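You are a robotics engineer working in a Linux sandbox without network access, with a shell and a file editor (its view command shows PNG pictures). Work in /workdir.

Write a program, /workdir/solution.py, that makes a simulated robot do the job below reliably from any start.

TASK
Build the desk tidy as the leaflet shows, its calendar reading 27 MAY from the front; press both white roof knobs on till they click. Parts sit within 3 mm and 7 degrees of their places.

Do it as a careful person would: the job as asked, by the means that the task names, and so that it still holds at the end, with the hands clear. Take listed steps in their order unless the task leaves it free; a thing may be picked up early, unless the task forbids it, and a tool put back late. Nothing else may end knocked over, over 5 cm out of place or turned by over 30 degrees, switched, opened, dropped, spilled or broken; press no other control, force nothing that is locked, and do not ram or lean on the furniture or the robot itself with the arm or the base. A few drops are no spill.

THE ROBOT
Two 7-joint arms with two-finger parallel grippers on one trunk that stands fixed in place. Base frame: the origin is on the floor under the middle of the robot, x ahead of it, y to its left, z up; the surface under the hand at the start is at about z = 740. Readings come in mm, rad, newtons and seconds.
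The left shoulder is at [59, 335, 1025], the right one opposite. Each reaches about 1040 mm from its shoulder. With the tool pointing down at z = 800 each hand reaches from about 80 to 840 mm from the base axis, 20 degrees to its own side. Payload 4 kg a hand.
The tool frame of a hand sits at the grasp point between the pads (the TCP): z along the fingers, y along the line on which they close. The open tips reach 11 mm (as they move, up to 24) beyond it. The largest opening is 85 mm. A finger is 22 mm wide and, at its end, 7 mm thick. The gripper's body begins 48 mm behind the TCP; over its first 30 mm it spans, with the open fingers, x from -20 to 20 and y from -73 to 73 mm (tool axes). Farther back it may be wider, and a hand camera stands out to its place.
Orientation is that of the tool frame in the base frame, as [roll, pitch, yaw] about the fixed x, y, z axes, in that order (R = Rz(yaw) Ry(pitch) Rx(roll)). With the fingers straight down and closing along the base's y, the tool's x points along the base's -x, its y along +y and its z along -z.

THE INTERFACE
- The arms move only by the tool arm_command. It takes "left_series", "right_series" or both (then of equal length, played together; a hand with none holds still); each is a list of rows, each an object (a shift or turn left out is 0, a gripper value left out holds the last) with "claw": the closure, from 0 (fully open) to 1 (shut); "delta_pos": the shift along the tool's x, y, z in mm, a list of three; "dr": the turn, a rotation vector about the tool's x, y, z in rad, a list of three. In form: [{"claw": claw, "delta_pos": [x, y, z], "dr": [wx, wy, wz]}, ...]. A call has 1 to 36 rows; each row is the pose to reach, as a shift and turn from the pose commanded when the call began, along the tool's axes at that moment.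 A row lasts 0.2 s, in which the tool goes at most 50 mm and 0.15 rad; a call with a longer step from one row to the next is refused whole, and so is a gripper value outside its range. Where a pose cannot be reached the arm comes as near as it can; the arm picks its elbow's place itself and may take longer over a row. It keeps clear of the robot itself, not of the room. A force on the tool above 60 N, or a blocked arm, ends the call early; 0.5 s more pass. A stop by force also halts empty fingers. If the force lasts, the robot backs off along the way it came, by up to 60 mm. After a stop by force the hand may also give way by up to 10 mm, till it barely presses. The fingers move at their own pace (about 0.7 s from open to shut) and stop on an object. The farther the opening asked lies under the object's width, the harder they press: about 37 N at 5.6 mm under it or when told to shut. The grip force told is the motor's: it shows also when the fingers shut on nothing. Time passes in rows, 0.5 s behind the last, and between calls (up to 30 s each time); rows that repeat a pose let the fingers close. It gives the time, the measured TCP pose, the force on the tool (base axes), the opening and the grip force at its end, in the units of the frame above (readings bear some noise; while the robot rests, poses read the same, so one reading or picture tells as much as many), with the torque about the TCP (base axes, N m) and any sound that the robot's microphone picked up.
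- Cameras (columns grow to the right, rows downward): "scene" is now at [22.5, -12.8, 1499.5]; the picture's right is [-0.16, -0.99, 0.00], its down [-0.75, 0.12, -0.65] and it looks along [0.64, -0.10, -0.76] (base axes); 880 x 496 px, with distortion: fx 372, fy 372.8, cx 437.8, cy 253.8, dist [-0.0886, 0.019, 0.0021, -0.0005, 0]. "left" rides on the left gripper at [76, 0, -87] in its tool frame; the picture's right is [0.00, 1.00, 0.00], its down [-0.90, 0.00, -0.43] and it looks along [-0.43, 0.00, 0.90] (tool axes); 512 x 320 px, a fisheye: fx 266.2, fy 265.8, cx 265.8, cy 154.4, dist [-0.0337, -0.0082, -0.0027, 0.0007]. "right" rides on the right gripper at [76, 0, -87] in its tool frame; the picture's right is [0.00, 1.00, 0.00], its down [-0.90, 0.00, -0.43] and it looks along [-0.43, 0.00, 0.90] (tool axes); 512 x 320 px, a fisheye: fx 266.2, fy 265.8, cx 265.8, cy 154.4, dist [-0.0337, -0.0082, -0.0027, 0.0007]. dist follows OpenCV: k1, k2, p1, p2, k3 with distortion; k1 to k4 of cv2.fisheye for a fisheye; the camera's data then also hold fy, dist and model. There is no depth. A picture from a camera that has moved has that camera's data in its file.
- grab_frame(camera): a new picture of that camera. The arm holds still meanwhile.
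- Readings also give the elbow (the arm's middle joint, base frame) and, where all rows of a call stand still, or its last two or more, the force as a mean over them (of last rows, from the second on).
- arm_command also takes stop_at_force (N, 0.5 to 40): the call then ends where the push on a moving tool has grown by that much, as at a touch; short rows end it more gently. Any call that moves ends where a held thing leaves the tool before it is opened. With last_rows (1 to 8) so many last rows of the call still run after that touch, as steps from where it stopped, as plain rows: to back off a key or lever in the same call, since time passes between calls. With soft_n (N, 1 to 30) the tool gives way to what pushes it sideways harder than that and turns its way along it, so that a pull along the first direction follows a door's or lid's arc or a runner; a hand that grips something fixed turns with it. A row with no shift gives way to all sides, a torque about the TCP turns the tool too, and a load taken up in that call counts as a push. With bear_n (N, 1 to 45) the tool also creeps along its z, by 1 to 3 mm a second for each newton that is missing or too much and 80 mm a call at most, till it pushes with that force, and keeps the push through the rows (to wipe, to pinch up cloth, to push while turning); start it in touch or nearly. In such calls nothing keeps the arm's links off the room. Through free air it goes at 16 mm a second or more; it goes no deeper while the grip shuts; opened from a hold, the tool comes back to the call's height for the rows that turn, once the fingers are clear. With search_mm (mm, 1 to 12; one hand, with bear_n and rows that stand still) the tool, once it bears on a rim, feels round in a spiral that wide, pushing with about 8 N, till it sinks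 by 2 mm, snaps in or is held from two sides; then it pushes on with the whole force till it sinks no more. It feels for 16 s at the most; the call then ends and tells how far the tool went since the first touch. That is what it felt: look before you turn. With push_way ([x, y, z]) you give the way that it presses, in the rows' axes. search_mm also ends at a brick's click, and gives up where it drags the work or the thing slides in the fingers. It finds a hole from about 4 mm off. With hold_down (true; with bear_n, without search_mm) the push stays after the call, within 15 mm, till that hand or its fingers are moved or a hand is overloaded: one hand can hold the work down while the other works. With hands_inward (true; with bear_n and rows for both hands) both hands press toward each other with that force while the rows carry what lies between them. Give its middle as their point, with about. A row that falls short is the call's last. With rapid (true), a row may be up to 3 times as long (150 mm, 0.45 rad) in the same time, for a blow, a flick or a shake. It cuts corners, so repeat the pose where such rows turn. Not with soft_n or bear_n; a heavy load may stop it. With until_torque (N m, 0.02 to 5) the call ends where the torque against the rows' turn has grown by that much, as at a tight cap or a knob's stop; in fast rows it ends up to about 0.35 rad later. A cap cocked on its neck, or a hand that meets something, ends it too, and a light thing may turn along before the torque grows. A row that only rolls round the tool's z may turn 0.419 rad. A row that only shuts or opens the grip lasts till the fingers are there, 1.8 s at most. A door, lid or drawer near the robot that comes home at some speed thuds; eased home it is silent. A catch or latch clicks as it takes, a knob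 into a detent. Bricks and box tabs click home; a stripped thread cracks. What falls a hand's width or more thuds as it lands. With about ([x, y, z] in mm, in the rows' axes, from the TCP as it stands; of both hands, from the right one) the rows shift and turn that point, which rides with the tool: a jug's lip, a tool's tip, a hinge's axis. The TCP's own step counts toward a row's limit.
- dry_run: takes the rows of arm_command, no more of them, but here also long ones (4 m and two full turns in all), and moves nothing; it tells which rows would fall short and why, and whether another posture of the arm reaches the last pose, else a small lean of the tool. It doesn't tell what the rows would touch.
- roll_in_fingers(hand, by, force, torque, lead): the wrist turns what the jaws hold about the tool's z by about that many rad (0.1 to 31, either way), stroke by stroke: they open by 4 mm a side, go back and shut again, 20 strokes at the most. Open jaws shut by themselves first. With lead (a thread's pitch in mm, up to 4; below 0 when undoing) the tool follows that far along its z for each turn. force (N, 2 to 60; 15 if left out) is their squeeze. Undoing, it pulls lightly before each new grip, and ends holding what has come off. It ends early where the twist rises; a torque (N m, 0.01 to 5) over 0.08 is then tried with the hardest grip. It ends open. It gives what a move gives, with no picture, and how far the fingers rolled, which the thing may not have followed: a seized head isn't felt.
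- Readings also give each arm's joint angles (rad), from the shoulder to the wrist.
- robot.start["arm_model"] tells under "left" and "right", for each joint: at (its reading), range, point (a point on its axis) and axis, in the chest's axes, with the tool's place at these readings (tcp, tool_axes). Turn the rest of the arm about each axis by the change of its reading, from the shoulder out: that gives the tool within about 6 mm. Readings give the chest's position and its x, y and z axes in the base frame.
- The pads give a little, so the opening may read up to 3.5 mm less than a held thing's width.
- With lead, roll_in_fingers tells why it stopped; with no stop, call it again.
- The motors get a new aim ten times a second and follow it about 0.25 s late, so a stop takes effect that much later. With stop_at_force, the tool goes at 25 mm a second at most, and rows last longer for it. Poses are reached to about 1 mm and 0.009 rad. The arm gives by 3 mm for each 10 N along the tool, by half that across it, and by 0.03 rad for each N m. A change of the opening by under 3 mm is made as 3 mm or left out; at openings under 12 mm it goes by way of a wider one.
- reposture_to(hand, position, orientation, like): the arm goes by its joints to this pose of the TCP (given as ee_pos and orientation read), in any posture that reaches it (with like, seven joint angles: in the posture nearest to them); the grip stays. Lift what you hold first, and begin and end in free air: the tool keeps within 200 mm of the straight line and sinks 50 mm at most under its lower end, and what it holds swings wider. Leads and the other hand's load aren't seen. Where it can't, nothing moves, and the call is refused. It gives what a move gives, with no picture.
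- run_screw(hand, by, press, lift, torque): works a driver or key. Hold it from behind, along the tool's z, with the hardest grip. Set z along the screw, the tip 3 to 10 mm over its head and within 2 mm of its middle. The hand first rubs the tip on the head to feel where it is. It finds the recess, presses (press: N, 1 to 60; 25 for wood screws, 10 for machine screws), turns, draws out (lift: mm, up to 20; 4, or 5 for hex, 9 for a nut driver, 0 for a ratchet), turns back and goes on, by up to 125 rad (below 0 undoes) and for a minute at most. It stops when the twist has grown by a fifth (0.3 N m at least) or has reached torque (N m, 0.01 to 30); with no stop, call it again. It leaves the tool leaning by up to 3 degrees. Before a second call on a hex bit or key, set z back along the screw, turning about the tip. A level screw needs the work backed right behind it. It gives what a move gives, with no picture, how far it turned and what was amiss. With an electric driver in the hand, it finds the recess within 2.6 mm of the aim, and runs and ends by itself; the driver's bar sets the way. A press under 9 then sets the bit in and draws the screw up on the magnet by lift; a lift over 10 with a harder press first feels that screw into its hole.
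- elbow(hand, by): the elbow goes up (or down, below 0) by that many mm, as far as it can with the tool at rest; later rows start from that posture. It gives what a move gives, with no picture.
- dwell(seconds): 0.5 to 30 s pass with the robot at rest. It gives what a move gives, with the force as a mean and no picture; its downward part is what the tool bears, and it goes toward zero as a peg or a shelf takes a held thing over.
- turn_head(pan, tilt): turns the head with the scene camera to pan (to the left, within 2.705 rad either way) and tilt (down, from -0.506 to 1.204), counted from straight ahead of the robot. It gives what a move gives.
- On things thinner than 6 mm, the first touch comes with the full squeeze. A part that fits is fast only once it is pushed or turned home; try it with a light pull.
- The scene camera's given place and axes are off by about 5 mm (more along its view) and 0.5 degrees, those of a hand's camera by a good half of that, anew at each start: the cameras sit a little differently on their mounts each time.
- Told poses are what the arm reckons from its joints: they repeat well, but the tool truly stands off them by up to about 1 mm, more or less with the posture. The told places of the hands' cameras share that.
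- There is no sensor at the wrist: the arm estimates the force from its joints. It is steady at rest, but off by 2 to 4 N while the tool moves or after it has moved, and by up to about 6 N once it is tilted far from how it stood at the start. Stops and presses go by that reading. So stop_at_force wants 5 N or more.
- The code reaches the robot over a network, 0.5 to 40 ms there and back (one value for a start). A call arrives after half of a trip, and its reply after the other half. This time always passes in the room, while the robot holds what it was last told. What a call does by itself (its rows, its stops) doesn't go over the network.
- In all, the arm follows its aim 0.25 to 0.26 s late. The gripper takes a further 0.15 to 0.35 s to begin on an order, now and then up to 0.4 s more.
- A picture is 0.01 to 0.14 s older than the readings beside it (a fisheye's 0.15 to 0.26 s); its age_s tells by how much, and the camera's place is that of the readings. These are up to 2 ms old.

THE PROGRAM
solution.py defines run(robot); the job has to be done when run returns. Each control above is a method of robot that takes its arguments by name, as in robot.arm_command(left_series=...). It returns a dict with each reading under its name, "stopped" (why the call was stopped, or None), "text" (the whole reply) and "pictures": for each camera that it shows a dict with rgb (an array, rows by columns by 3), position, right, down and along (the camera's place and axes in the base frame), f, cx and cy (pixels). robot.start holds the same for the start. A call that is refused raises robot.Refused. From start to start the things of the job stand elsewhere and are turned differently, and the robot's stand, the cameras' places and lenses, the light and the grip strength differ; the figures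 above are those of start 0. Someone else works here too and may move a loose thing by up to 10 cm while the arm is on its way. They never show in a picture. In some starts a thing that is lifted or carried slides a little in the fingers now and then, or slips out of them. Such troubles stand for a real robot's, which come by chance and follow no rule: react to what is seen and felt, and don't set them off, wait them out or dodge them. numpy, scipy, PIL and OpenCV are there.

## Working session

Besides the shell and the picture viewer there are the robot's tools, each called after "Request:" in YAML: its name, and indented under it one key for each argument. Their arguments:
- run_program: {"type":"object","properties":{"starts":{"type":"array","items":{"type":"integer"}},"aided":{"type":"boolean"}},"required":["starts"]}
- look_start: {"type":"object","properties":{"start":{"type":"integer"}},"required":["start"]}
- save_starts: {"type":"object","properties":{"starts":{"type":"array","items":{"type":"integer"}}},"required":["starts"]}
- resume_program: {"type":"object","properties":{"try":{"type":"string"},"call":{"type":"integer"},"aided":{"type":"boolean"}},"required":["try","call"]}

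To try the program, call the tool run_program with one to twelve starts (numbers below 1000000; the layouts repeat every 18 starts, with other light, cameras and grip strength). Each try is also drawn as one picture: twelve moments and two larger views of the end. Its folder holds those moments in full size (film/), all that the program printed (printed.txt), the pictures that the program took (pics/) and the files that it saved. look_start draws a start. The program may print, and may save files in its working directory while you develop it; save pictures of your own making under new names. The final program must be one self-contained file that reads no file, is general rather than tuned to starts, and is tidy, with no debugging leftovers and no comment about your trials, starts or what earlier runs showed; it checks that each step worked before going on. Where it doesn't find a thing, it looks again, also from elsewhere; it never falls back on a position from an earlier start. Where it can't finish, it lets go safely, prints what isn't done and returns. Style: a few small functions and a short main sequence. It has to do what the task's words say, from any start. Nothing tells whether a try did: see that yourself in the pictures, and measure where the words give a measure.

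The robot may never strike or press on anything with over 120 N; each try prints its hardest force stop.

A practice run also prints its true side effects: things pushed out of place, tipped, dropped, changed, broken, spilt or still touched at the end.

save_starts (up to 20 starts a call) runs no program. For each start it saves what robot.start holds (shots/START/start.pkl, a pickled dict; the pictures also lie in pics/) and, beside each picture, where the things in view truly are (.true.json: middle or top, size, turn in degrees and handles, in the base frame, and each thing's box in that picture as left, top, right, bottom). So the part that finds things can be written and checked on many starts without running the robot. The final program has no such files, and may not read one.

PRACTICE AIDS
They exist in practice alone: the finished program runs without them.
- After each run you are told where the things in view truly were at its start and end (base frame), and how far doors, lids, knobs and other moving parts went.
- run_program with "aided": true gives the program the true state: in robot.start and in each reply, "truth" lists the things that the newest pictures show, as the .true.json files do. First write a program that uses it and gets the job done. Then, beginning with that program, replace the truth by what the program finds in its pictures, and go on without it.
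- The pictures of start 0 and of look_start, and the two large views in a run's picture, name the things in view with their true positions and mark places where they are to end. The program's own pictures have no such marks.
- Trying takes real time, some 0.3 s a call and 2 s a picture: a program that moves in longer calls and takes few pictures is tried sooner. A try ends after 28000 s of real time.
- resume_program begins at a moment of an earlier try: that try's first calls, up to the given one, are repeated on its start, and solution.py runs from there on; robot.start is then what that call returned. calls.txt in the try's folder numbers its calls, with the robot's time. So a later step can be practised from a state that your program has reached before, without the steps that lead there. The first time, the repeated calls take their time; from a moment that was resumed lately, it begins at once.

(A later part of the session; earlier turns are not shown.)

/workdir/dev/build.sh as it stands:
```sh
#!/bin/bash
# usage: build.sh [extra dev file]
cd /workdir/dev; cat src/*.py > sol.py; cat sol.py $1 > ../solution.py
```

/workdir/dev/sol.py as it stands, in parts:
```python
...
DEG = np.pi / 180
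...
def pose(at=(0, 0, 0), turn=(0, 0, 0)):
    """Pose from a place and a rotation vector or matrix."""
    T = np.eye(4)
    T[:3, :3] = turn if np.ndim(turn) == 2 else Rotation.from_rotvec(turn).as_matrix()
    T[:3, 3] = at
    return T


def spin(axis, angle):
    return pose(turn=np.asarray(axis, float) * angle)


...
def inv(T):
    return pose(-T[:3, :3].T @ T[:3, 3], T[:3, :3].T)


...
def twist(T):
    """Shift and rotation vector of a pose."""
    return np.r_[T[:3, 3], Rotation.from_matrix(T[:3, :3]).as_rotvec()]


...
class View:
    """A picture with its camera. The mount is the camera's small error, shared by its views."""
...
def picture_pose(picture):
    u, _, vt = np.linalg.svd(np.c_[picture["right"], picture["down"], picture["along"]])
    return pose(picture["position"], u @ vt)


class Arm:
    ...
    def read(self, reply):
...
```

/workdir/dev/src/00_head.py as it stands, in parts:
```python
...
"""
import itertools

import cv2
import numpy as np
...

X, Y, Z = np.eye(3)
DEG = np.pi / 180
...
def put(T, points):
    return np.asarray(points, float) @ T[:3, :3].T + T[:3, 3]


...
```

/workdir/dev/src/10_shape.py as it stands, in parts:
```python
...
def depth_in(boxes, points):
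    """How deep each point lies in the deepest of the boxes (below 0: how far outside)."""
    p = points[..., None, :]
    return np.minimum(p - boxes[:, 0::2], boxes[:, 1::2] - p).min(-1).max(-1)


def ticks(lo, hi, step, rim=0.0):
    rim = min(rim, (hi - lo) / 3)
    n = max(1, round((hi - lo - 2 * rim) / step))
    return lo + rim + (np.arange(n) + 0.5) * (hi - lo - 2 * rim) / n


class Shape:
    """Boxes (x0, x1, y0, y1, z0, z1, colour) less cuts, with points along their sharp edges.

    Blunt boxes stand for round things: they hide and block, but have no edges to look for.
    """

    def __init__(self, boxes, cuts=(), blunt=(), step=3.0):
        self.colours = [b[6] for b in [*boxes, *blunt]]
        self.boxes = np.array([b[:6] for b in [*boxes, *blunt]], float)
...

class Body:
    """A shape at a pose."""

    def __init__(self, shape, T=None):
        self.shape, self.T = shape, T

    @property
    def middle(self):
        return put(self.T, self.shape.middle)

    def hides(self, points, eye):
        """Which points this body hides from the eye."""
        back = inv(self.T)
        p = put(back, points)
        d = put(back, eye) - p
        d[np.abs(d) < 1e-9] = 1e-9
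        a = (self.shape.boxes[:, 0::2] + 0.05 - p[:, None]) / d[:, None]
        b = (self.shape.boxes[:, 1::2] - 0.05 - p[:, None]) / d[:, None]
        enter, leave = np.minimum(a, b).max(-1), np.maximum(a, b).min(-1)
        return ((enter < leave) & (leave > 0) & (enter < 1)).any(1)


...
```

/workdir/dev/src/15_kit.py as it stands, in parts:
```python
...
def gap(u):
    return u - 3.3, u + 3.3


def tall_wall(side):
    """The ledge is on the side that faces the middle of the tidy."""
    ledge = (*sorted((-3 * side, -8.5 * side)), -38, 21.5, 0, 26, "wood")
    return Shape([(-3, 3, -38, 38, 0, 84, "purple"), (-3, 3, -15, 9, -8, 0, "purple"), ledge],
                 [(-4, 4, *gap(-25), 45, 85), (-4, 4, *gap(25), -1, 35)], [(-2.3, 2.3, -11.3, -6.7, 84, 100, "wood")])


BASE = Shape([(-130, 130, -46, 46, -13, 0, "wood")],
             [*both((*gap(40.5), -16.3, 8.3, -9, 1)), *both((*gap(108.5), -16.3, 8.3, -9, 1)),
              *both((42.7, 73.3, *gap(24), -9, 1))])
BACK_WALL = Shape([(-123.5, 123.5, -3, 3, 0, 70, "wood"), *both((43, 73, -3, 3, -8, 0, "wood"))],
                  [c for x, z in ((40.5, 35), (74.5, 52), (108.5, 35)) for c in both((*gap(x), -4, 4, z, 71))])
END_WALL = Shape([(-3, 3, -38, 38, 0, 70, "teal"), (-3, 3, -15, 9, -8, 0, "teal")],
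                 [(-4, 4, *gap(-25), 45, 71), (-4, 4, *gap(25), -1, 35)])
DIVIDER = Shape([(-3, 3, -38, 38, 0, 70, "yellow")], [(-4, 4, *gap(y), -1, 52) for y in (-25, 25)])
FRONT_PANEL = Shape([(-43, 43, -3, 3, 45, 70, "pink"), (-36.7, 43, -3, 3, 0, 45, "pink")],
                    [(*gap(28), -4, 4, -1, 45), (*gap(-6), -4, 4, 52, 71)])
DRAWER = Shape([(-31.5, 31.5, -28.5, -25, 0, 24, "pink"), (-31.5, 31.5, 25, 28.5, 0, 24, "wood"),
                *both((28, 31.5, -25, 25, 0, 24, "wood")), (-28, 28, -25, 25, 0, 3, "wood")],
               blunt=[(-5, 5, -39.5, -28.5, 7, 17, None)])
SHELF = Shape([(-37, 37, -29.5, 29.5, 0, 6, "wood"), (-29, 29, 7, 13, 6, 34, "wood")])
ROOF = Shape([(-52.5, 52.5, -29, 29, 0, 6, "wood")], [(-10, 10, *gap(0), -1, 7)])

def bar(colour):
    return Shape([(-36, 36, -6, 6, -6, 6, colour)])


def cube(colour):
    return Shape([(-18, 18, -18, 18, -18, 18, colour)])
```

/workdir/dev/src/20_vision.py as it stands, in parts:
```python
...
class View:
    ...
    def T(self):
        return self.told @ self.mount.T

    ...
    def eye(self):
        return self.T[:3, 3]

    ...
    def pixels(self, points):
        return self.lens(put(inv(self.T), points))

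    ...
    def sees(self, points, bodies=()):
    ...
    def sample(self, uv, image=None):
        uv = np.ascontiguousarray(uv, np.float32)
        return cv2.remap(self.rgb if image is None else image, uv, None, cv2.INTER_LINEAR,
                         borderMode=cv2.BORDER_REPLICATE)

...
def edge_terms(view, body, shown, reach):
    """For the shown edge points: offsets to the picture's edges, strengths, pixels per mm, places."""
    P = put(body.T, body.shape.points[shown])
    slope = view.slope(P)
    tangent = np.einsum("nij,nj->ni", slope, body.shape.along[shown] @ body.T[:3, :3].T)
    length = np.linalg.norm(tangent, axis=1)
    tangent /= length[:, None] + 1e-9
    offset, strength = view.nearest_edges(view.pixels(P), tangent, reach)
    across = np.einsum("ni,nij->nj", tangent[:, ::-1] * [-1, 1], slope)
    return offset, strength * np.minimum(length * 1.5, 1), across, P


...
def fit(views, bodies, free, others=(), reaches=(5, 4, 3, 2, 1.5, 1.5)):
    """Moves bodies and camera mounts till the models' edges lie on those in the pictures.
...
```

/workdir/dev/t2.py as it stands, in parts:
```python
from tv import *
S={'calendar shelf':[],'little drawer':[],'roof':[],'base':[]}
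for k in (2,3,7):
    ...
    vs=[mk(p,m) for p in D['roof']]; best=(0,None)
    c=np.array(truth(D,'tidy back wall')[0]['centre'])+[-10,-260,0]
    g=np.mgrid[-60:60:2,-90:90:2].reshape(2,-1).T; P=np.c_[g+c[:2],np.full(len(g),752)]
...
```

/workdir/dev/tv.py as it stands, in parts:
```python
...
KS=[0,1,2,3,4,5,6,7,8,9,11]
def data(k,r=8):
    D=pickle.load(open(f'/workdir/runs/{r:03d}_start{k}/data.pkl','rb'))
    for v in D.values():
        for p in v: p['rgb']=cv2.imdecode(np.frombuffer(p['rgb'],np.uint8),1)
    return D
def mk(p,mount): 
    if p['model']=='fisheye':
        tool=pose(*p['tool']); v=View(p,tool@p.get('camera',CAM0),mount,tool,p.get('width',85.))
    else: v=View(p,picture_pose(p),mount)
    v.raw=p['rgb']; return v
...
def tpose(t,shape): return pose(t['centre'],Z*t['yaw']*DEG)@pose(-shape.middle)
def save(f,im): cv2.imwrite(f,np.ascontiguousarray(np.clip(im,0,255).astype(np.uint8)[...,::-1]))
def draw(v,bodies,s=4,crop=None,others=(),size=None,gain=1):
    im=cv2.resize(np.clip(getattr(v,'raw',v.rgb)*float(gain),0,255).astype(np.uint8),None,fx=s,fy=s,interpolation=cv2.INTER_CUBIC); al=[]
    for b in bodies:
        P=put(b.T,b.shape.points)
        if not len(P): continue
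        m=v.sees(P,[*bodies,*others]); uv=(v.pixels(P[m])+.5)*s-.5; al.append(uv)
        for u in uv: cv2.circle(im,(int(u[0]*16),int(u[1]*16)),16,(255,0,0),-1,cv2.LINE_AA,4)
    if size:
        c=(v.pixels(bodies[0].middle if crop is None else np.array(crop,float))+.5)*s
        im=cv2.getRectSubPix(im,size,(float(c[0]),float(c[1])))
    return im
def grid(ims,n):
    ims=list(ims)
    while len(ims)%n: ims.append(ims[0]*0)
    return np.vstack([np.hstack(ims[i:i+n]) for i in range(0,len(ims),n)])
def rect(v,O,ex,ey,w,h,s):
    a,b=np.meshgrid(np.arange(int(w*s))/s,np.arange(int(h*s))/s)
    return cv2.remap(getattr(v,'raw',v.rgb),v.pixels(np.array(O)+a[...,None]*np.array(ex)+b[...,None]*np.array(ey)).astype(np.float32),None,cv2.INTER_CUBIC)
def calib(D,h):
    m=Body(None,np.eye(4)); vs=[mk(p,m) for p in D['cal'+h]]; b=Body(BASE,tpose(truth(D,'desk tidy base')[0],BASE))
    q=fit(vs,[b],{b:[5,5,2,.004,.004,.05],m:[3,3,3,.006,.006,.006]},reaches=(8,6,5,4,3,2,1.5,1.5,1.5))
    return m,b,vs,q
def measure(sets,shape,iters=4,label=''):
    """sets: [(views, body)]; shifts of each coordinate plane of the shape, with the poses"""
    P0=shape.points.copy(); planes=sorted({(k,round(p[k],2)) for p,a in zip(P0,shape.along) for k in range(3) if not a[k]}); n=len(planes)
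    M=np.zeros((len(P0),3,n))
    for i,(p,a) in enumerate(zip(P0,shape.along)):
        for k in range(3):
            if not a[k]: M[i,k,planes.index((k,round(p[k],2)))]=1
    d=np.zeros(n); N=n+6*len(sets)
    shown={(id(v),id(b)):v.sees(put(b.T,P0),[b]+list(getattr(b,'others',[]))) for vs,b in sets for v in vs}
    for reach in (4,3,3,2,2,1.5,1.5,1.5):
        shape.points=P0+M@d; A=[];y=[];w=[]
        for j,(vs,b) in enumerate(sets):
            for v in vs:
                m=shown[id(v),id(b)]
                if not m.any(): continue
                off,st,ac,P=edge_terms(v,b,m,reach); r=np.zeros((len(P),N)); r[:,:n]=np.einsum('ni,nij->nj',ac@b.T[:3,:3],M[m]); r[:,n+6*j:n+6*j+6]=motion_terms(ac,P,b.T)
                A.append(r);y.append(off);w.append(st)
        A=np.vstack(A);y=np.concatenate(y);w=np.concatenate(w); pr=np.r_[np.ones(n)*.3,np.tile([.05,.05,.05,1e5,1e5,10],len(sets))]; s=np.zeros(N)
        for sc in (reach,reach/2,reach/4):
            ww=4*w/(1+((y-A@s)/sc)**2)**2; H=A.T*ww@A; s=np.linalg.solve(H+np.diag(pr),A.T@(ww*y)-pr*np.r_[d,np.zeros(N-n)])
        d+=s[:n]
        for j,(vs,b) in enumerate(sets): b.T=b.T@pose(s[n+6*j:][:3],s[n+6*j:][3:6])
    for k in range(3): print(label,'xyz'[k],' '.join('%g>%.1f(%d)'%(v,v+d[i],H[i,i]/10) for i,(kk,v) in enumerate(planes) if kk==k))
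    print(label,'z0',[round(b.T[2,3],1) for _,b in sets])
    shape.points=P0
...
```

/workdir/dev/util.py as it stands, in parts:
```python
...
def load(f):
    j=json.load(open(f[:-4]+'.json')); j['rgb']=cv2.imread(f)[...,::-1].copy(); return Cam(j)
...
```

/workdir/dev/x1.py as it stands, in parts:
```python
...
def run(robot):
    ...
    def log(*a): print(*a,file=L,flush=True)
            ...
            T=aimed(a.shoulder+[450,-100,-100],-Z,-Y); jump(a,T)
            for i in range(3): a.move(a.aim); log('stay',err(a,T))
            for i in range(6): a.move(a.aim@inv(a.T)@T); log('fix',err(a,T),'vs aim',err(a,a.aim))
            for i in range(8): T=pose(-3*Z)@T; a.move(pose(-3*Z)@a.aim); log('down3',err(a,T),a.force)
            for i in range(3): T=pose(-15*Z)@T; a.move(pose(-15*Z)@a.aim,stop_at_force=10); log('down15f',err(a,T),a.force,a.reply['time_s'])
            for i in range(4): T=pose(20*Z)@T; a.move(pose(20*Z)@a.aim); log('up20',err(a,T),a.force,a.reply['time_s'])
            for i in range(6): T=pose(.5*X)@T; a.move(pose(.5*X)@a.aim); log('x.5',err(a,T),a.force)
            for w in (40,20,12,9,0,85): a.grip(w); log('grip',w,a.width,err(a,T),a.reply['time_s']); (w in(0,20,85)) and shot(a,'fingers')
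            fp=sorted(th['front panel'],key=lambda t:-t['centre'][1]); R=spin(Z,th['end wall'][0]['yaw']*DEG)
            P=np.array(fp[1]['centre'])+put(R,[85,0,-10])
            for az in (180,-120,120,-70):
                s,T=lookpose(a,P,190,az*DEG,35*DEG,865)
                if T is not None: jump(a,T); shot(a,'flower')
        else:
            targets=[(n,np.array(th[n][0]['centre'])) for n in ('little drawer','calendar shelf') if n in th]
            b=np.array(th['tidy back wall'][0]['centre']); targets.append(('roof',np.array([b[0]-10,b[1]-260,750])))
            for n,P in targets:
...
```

View /tmp/a.png

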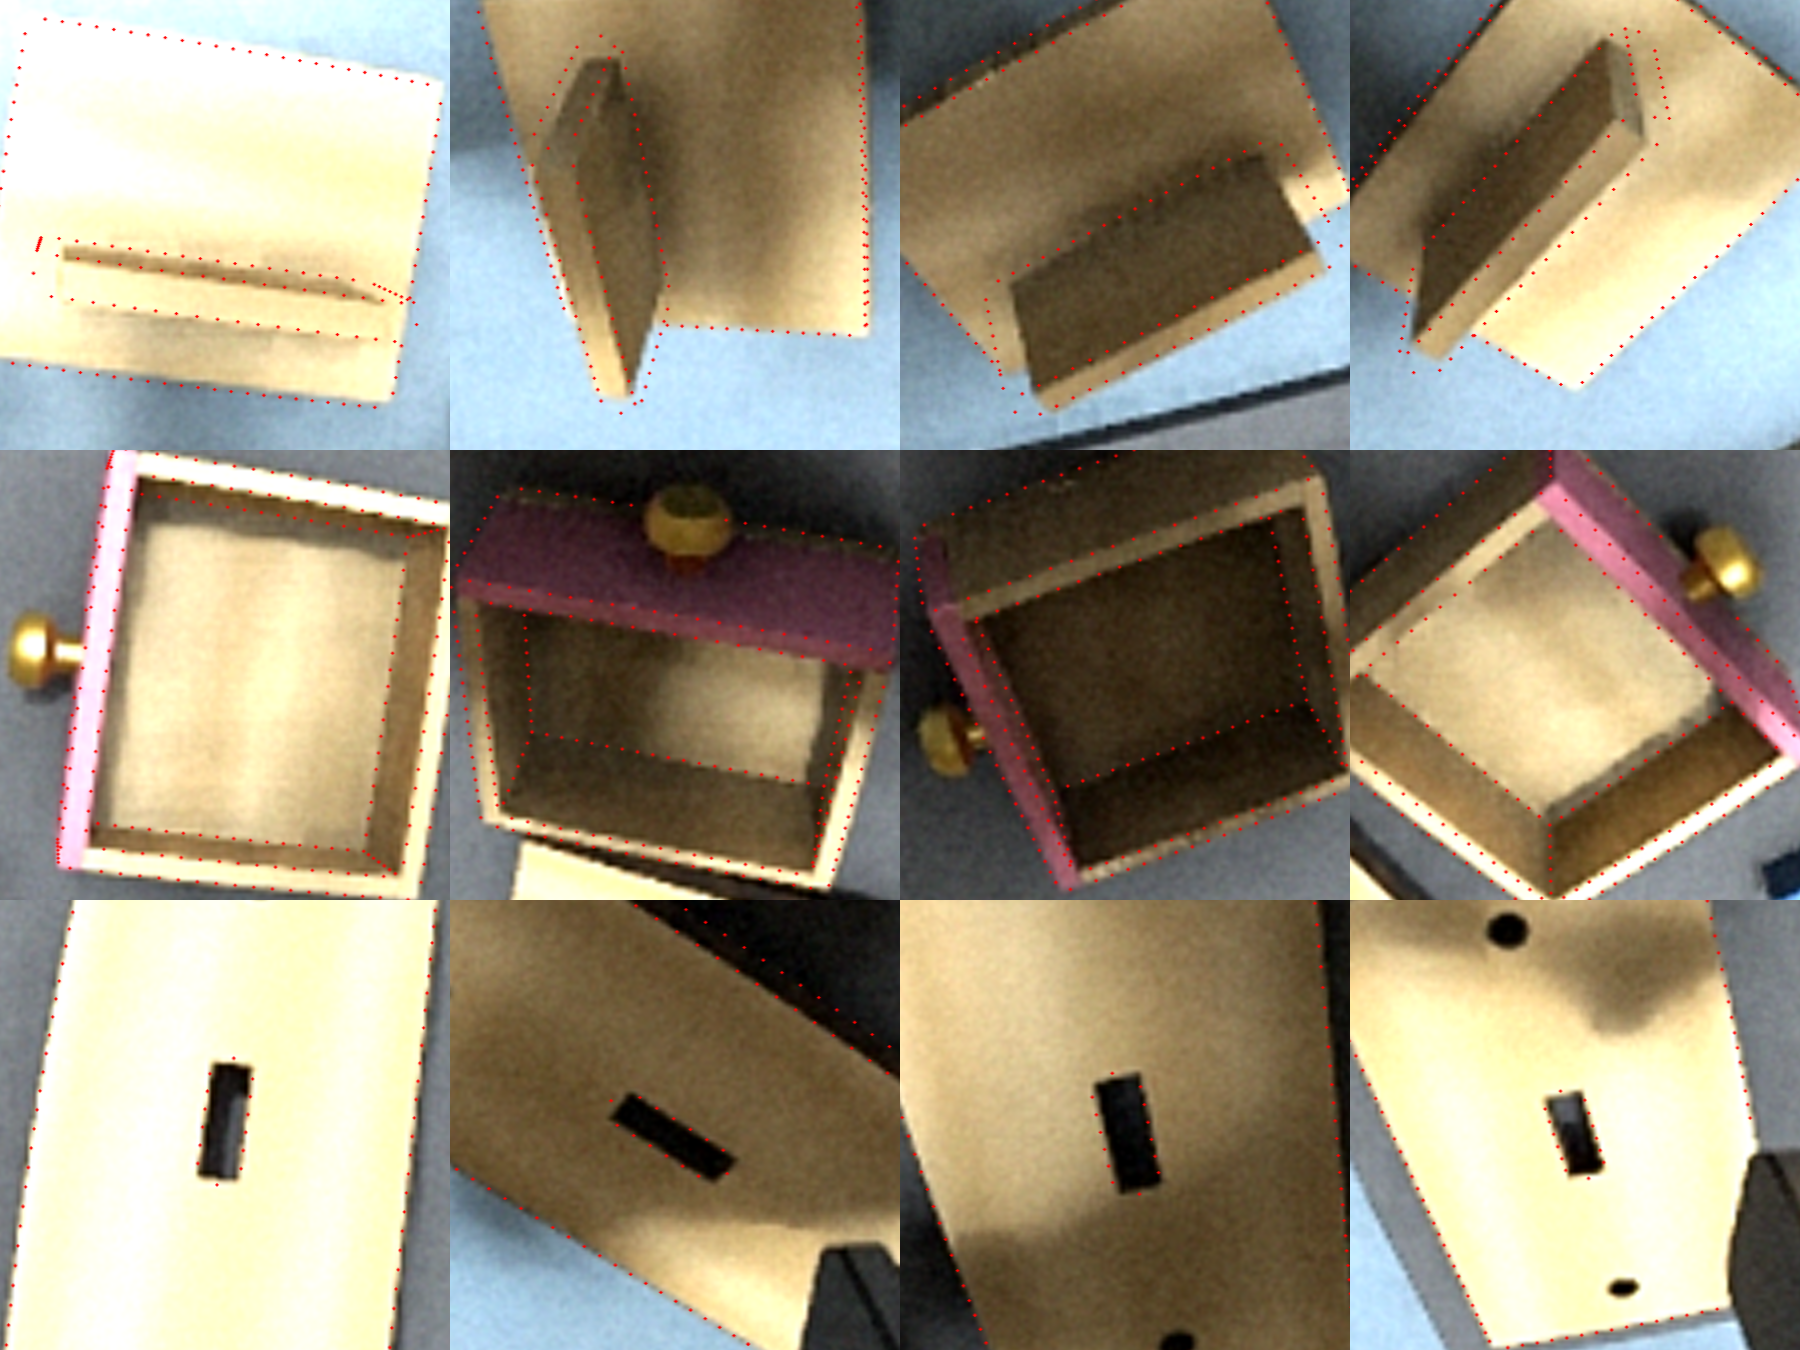

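```bash
cd /workdir/dev; python - <<'E'
s=open('src/10_shape.py').read()
a=s.index('class Shape'); b=s.index('class Body')
s=s[:a]+'''def box_lines(box, step, rim=None):
    """The twelve edges of a box, each as (points, axis); without a rim the points reach the corners."""
    span = np.reshape(box, (3, 2))
    for k in range(3):
        i, j, (lo, hi) = (k + 1) % 3, (k + 2) % 3, span[k]
        t = np.linspace(lo, hi, int((hi - lo) / step) + 2) if rim is None else ticks(lo, hi, step, rim)
        for u, v in itertools.product(span[i], span[j]):
            yield u * AXES[i] + v * AXES[j] + t[:, None] * AXES[k], k


class Shape:
    """Boxes (x0, x1, y0, y1, z0, z1, colour) less cuts, with points on their edges and faces.

    Blunt boxes stand for round things: they hide and block, but have no edges to look for.
    """

    def __init__(self, boxes, cuts=(), blunt=(), step=3.0):
        self.colours = [b[6] for b in [*boxes, *blunt]]
        self.boxes = np.array([b[:6] for b in [*boxes, *blunt]], float)
        self.sharp, self.cuts, self.step = self.boxes[:len(boxes)], np.array(cuts, float).reshape(-1, 6), step
        self.lo, self.hi = self.boxes[:, 0::2].min(0), self.boxes[:, 1::2].max(0)
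        self.middle, self.size = (self.lo + self.hi) / 2, self.hi - self.lo

    def holds(self, points):
        inside = depth_in(self.boxes, points) > 0
        return inside & (depth_in(self.cuts, points) < 0) if len(self.cuts) else inside

    @cached_property
    def frame(self):
        """Points all along the boxes' edges, for clearances."""
        steps = np.clip((self.boxes[:, 1::2] - self.boxes[:, 0::2]).min(1) / 3, 4, 40)
        return np.vstack([p for box, step in zip(self.boxes, steps) for p, _ in box_lines(box, step)])

    @cached_property
    def edges(self):
        """Points on the sharp edges, and the edges' directions there."""
        rims = [np.clip(cut.reshape(3, 2), box[0::2, None], box[1::2, None]) for cut in self.cuts for box in self.sharp]
        found = [np.zeros((0, 6))]
        for box in [*self.sharp, *(r for r in rims if np.ptp(r, axis=1).all())]:
            for p, k in box_lines(box, self.step, 1.5):
                a, b = 0.1 * AXES[k - 1], 0.1 * AXES[k - 2]
                p = p[self.holds(p[:, None] + [a + b, a - b, b - a, -a - b]).sum(1) % 2 == 1]
                found.append(np.c_[p, np.tile(AXES[k], (len(p), 1))])
        found = np.unique(np.vstack(found).round(3), axis=0)
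        return found[:, :3], found[:, 3:]

    @cached_property
    def faces(self):
        """Points on the surface, with their normals and colours."""
        found, colours = [], []
        for (box, colour), k, side in itertools.product(zip(self.boxes, self.colours), range(3), (0, 1)):
            span, normal = box.reshape(3, 2), AXES[k] * (2 * side - 1)
            p = np.array(list(itertools.product(*([span[k, side]] if i == k else ticks(*span[i], 2 * self.step, 1)
                                                  for i in range(3)))))
            p = p[self.holds(p - 0.1 * normal) & ~self.holds(p + 0.1 * normal) & (colour is not None)]
            found.append(np.c_[p, np.tile(normal, (len(p), 1))])
            colours += [colour] * len(p)
        return np.vstack(found)[:, :3], np.vstack(found)[:, 3:], np.array(colours)


'''+s[b:]
open('src/10_shape.py','w').write(s)
s=open('src/00_head.py').read()
s=s.replace("import itertools\n","import itertools\nfrom functools import cached_property, lru_cache\n").replace("X, Y, Z = np.eye(3)","X, Y, Z = AXES = np.eye(3)")
open('src/00_head.py','w').write(s)
s=open('src/20_vision.py').read()
s=s.replace("body.shape.points","body.shape.edges[0]").replace("body.shape.along","body.shape.edges[1]").replace("b.shape.points","b.shape.edges[0]")
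open('src/20_vision.py','w').write(s)
s=open('tv.py').read()
s=s.replace("b.shape.points","b.shape.edges[0]").replace("P0=shape.points.copy()","P0,AL=shape.edges").replace("shape.along","AL").replace("shape.points=P0+M@d","shape.edges=(P0+M@d,AL)").replace("shape.points=P0","shape.edges=(P0,AL)")
open('tv.py','w').write(s)
s=open('src/15_kit.py').read()
s=s.replace("return u - 3.3, u + 3.3","return u - 3.25, u + 3.25").replace("(42.7, 73.3, *gap(24), -9, 1)","(42.3, 72.8, *gap(24.1), -9, 1)").replace("-16.3, 8.3","-16.3, 8.2").replace("(43, 73, -3","(42.5, 72.5, -3")
s=s.replace("(-29, 29, 7, 13, 6, 34,","(-25, 25, 8.5, 14.4, 6, 34,").replace("(-52.5, 52.5, -29, 29, 0, 6, \"wood\")], [(-10, 10,","(-52, 52, -29, 29, 0, 6, \"wood\")], [(-9.2, 9.2,")
s=s.replace("(-28, 28, -25, 25, 0, 3,","(-28, 28, -25, 25, 0, 3.8,")
open('src/15_kit.py','w').write(s)
E
./build.sh; cat > t3.py <<'E'
from tv import *
import collections
SH={'desk tidy base':BASE,'tidy back wall':BACK_WALL,'tall inner wall':tall_wall(1),'end wall':END_WALL,'pen divider':DIVIDER,'front panel':FRONT_PANEL,'little drawer':DRAWER,'calendar shelf':SHELF,'green month bar':bar('green'),'blue month bar':bar('blue'),'white month bar':bar('white'),'pink date cube':cube('pink'),'cream date cube':cube('cream')}
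import matplotlib; matplotlib.use('Agg'); import matplotlib.pyplot as plt
fig,ax=plt.subplots(2,2,figsize=(16,13))
col=dict(wood='tan',pink='magenta',purple='purple',teal='teal',yellow='gold',green='lime',blue='blue',white='gray',cream='red',table='skyblue',mat='k')
for k in KS:
    D=data(k); T=D['scene'][0]['truth']; bodies=[Body(SH[t['name']],tpose(t,SH[t['name']])) for t in T]
    for cam in ('scene','left','right'):
        if cam=='scene': m=Body(None,np.eye(4)); ps=D['scene']; fit([mk(ps[0],m)],bodies,{m:[5,5,5,.01,.01,.01]})
        else: m,b,vs,q=calib(D,cam); ps=[p for n,v in D.items() for p in v if n!='scene' and (n in('calleft','back','rack'))==(cam=='left')]
        def ch(c): c=np.log(c+4); return np.c_[c[:,0]-c[:,1],c[:,2]-c[:,1],c.mean(1)]
        out=[];ref=None
        for p in ps:
            v=mk(p,m); g=np.mgrid[330:560:8,-250:300:8].reshape(2,-1).T; P=np.c_[g,np.full(len(g),740)]; P=P[v.sees(P,bodies)]
            if len(P)<50 and ref is None: continue
            if len(P)>50:
                c=v.sample(v.pixels(P)[None])[0]; c=c[c.max(1)<250]; tab=np.median(ch(c),0); ref=tab if ref is None else ref; out.append(('table',tab))
            for b in bodies:
                if cam!='scene' and np.linalg.norm(b.middle-v.eye)>350: continue
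                P,N,C=b.shape.faces; P=put(b.T,P); N=N@b.T[:3,:3].T; e=v.eye-P; ok=v.sees(P+.2*N,bodies)&((e*N).sum(1)/np.linalg.norm(e,axis=1)>.3)
                for c in set(C):
                  for top in (0,1):
                    mm=ok&(C==c)&((N[:,2]>.5)==top)
                    if mm.sum()>8 and not(top and c in('purple','teal','yellow')) and not (top and b.shape is FRONT_PANEL): out.append((c,np.median(ch(v.sample(v.pixels(P[mm])[None])[0]),0)))
        print(k,cam,ref,end=' | ')
        for c,x in out:
            x=x-ref; i=int(cam!='scene'); ax[i,0].plot(x[0],x[1],'.',color=col[c]); ax[i,1].plot(x[0]-x[1],x[2],'.',color=col[c])
    print()
for a in ax.flat: a.grid()
plt.tight_layout(); plt.savefig('/tmp/a.png',dpi=80)
E
python t3.py
```

```text
Traceback (most recent call last):
  File "/workdir/dev/t3.py", line 4, in <module>
    import matplotlib; matplotlib.use('Agg'); import matplotlib.pyplot as plt
    ^^^^^^^^^^^^^^^^^
ModuleNotFoundError: No module named 'matplotlib'
```

```bash
cd /workdir/dev; python - <<'E'
s=open('t3.py').read()
s=s.replace("import matplotlib; matplotlib.use('Agg'); import matplotlib.pyplot as plt\nfig,ax=plt.subplots(2,2,figsize=(16,13))","ST=collections.defaultdict(list)")
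s=s[:s.index("        print(k,cam,ref")]+'''        print(k,cam[0],ref,end=' | ')
        for c,x in out: ST[c,cam=='scene'].append(x-ref)
    print()
for key in sorted(ST):
    x=np.array(ST[key]); print(key,len(x),*[np.percentile(x[:,i],[3,50,97]) for i in range(3)])
'''
open('t3.py','w').write(s)
E
python t3.py
```

```text
0 s [-0.15  0.07  5.4 ] | 0 l [-0.14  0.09  5.26] | 0 r [-0.11  0.04  5.33] | 
1 s [-0.13  0.08  5.27] | 1 l [-0.13  0.07  5.25] | 1 r [-0.14  0.09  5.04] | 
2 s [-0.1   0.03  5.4 ] | 2 l [-0.04  0.01  5.03] | 2 r [-0.14  0.05  5.31] | 
3 s [-0.09  0.07  5.37] | 3 l [-0.08  0.05  5.34] | 3 r [-0.1   0.07  5.23] | 
4 s [-0.18  0.12  5.36] | 4 l [-0.17  0.14  5.27] | 4 r [-0.15  0.11  5.09] | 
5 s [-0.11  0.04  5.34] | 5 l [-0.12  0.04  5.25] | 5 r [-0.14  0.07  5.35] | 
6 s [-0.12  0.11  5.4 ] | 6 l [-0.17  0.14  5.27] | 6 r [-0.15  0.13  5.13] | 
7 s [-0.13  0.06  5.27] | 7 l [-0.13  0.08  5.19] | 7 r [-0.15  0.09  5.18] | 
8 s [-0.09  0.04  5.37] | 8 l [-0.08  0.07  5.24] | 8 r [-0.1   0.07  4.93] | 
9 s [-0.15  0.13  5.31] | 9 l [-0.16  0.14  5.1 ] | 9 r [-0.2   0.17  5.07] | 
11 s [-0.12  0.07  5.37] | 11 l [-0.2   0.14  5.19] | 11 r [-0.18  0.13  5.06] | 
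(np.str_('blue'), False) 107 [-0.36 -0.23 -0.08] [-0.01  0.24  0.35] [-1.32 -0.31  0.26]
(np.str_('blue'), True) 15 [-0.26 -0.2  -0.08] [0.06 0.22 0.27] [-0.97 -0.3  -0.07]
(np.str_('green'), False) 45 [-0.31 -0.2  -0.08] [-0.61 -0.51 -0.19] [-1.13 -0.25  0.08]
(np.str_('green'), True) 16 [-0.27 -0.2  -0.07] [-0.53 -0.43 -0.11] [-0.96 -0.4  -0.04]
(np.str_('pink'), False) 176 [0.24 0.59 0.72] [-0.29  0.04  0.11] [-1.44 -0.55  0.39]
(np.str_('pink'), True) 62 [0.24 0.55 0.62] [-0.07  0.08  0.16] [-0.83 -0.6   0.01]
(np.str_('purple'), False) 76 [0.19 0.39 0.47] [-0.31  0.41  0.47] [-1.46 -0.99 -0.36]
(np.str_('purple'), True) 22 [0.26 0.35 0.39] [-0.3  -0.06  0.45] [-1.52 -1.1  -0.79]
('table', False) 172 [-0.01  0.    0.04] [-0.04 -0.    0.01] [-0.31  0.02  0.25]
('table', True) 11 [0. 0. 0.] [0. 0. 0.] [0. 0. 0.]
(np.str_('teal'), False) 30 [-0.7  -0.53  0.48] [-0.45 -0.25 -0.15] [-1.99 -1.38 -0.97]
(np.str_('teal'), True) 22 [-0.6   0.06  0.29] [-0.3  -0.19 -0.12] [-1.58 -1.35 -1.09]
(np.str_('white'), False) 59 [0.08 0.15 0.23] [-0.23 -0.13 -0.07] [-1.05 -0.18  0.46]
(np.str_('white'), True) 19 [0.04 0.12 0.16] [-0.12 -0.09 -0.02] [-0.59 -0.09  0.13]
(np.str_('wood'), False) 536 [0.15 0.29 0.41] [-0.53 -0.39 -0.2 ] [-1.51 -0.48  0.36]
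(np.str_('wood'), True) 90 [0.11 0.26 0.34] [-0.46 -0.35 -0.13] [-0.89 -0.5   0.1 ]
(np.str_('yellow'), False) 36 [0.2  0.32 0.43] [-1.06 -0.85 -0.38] [-1.67 -1.42 -0.8 ]
(np.str_('yellow'), True) 21 [0.28 0.31 0.37] [-0.82 -0.42 -0.15] [-1.57 -1.29 -0.88]
```

```bash
cd /workdir/dev; cat > t4.py <<'E'
from tv import *
import os
ims=[]
fs=sorted(glob.glob('../runs/005_start4/pics/*_[lr]*.png'))
T=json.load(open(glob.glob('../shots/4/pics/*scene*.true.json')[0]))['things']
fp=sorted([t for t in T if t['name']=='front panel'],key=lambda t:-t['centre'][1]); R=spin(Z,[t for t in T if t['name']=='end wall'][0]['yaw']*DEG)
P=np.array(fp[1]['centre'])+put(R,[85,0,-10])
for f in fs:
    j=json.load(open(f[:-4]+'.json')); j['rgb']=cv2.imread(f)[...,::-1].copy(); v=View(j,picture_pose(j),Body(None,np.eye(4))); v.raw=j['rgb']
    e=put(inv(R),v.eye-P)
    if v.sees(P[None])[0] and np.linalg.norm(e)<290:
        print(os.path.basename(f),e)
        s=np.linalg.norm(e)/45
        c=v.pixels(P); ims.append(cv2.resize(cv2.getRectSubPix(v.raw,(int(450/s),)*2,(float(c[0]),float(c[1]))),(360,360),interpolation=cv2.INTER_CUBIC)*1.5)
ims=ims[:10]
# knobs in hand pictures of run 10/8
for k,n,i in ((2,'roof',1),(7,'little drawer',2)):
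    p=data(k,10)[n][i]; ims.append(cv2.resize(p['rgb'][140:320,(300 if k==2 else 170):][:, :180],(360,360),interpolation=cv2.INTER_CUBIC)*1.)
save('/tmp/a.png',grid(ims,4))
E
python t4.py
```

```text
055_left.png [212.67 -86.69 162.  ]
059_left.png [182.4  -16.84 213.  ]
062_left.png [-132.8  -159.18  138.9 ]
064_left.png [  -1.29 -124.83   96.1 ]
066_left.png [ -1.6  -28.27 158.1 ]
069_left.png [119.73   7.74 172.7 ]
```

View /tmp/a.png

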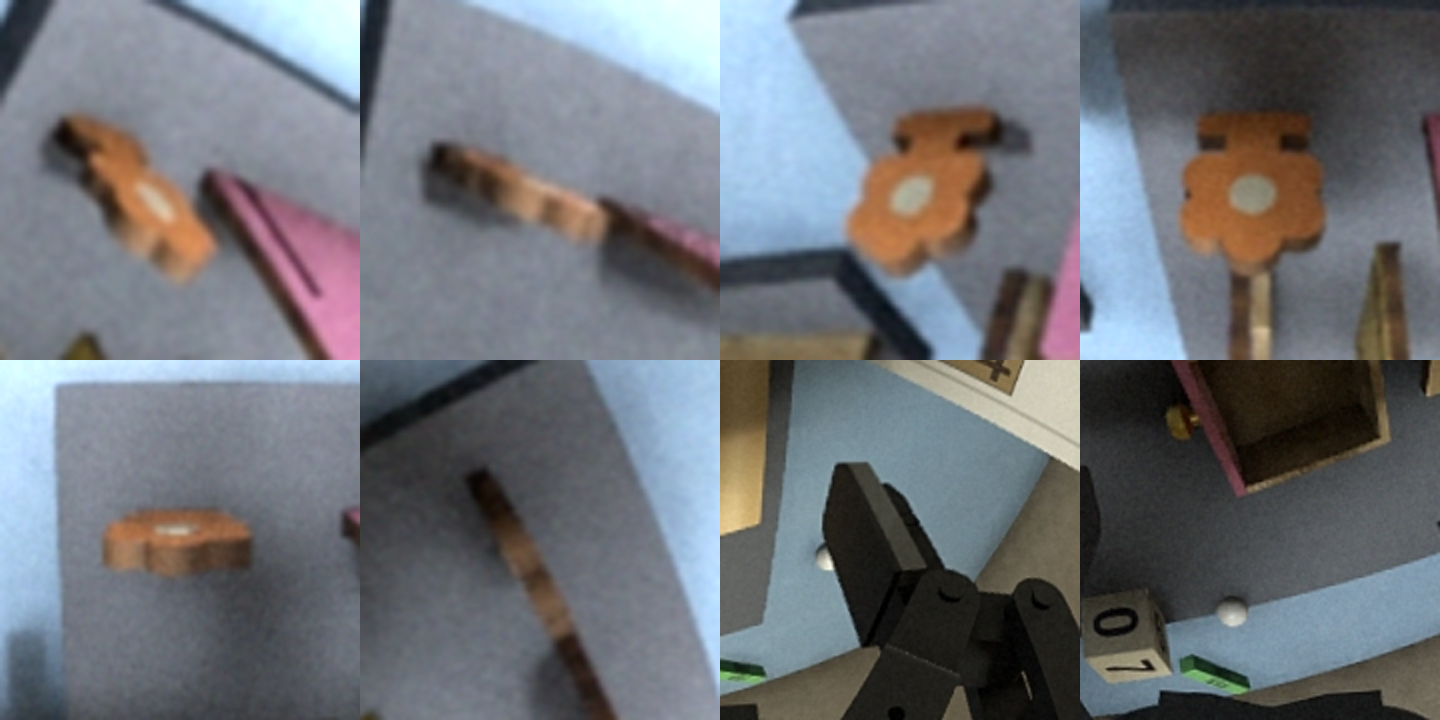

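```bash
cd /workdir/dev; cat > t4.py <<'E'
from tv import *
T=json.load(open(glob.glob('../shots/4/pics/*scene*.true.json')[0]))['things']
SH={'end wall':END_WALL,'pen divider':DIVIDER,'front panel':FRONT_PANEL}
bodies=[Body(SH[t['name']],tpose(t,SH[t['name']])) for t in T if t['name'] in SH]
fp=sorted([t for t in T if t['name']=='front panel'],key=lambda t:-t['centre'][1]); R=spin(Z,[t for t in T if t['name']=='end wall'][0]['yaw']*DEG)
O=pose([*fp[1]['centre'][:2],752])@R@pose([-20.6,91.5,0])
ims=[];vs=[]
for n in ('062','064','066','069','059'):
    f=f'../runs/005_start4/pics/{n}_left.png'
    j=json.load(open(f[:-4]+'.json')); j['rgb']=cv2.imread(f)[...,::-1].copy(); m=Body(None,np.eye(4)); m.T=pose([.6,.5,-8.4]); v=View(j,picture_pose(j),m); v.raw=j['rgb']; vs.append(v)
    print(fit([v],bodies,{m:[2,2,2,.01,.01,.01]}),twist(m.T))
def gridlines(im,s,x0,y0):
    im=np.clip(im*1.4,0,255).astype(np.uint8)
    for i in range(0,im.shape[1],5*s): cv2.line(im,(i,0),(i,im.shape[0]),(0,255,255),1); cv2.putText(im,str(x0+i//s),(i+2,12),0,.4,(255,255,0))
    for i in range(0,im.shape[0],5*s): cv2.line(im,(0,i),(im.shape[1],i),(0,255,255),1); cv2.putText(im,str(y0-i//s),(2,i+12),0,.4,(255,255,0))
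    return im
for v in vs[:2]: ims.append(gridlines(rect(v,put(O,[80,-94.5,55]),O[:3,0],-Z,55,60,10),10,80,55))
ims.append(gridlines(rect(vs[2],put(O,[80,-60,44]),O[:3,0],-O[:3,1],55,60,10),10,80,-60))
save('/tmp/a.png',grid(ims,3))
E
python t4.py
```

```text
[np.float64(0.6058394160583942), np.float64(0.7058823529411765), np.float64(0.6701570680628273), np.float64(0.7068062827225131), np.float64(0.5147058823529411), np.float64(0.6934306569343066)] [ 0.78  0.11 -9.26 -0.   -0.   -0.  ]
[np.float64(0.7021276595744681), np.float64(0.46956521739130436), np.float64(0.6981132075471698), np.float64(0.675392670157068), np.float64(0.5221674876847291), np.float64(0.5636363636363636)] [  3.04   0.41 -11.03  -0.    -0.01   0.  ]
[np.float64(0.6060606060606061), np.float64(0.21768707482993196), np.float64(0.552), np.float64(0.6701570680628273), np.float64(0.6167664670658682), np.float64(0.5105263157894737)] [ 1.37 -0.05 -9.68 -0.   -0.    0.  ]
[np.float64(0.4491525423728814), np.float64(0.8174603174603174), np.float64(0.9649122807017544), np.float64(0.806282722513089), np.float64(0.35960591133004927), np.float64(0.4125)] [  0.79   1.44 -10.36   0.    -0.     0.01]
[np.float64(0.0), np.float64(0.7716535433070866), np.float64(0.0), np.float64(0.5798319327731093), np.float64(0.3842364532019704), np.float64(0.3880597014925373)] [ -0.94   0.14 -10.8    0.    -0.     0.  ]
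```

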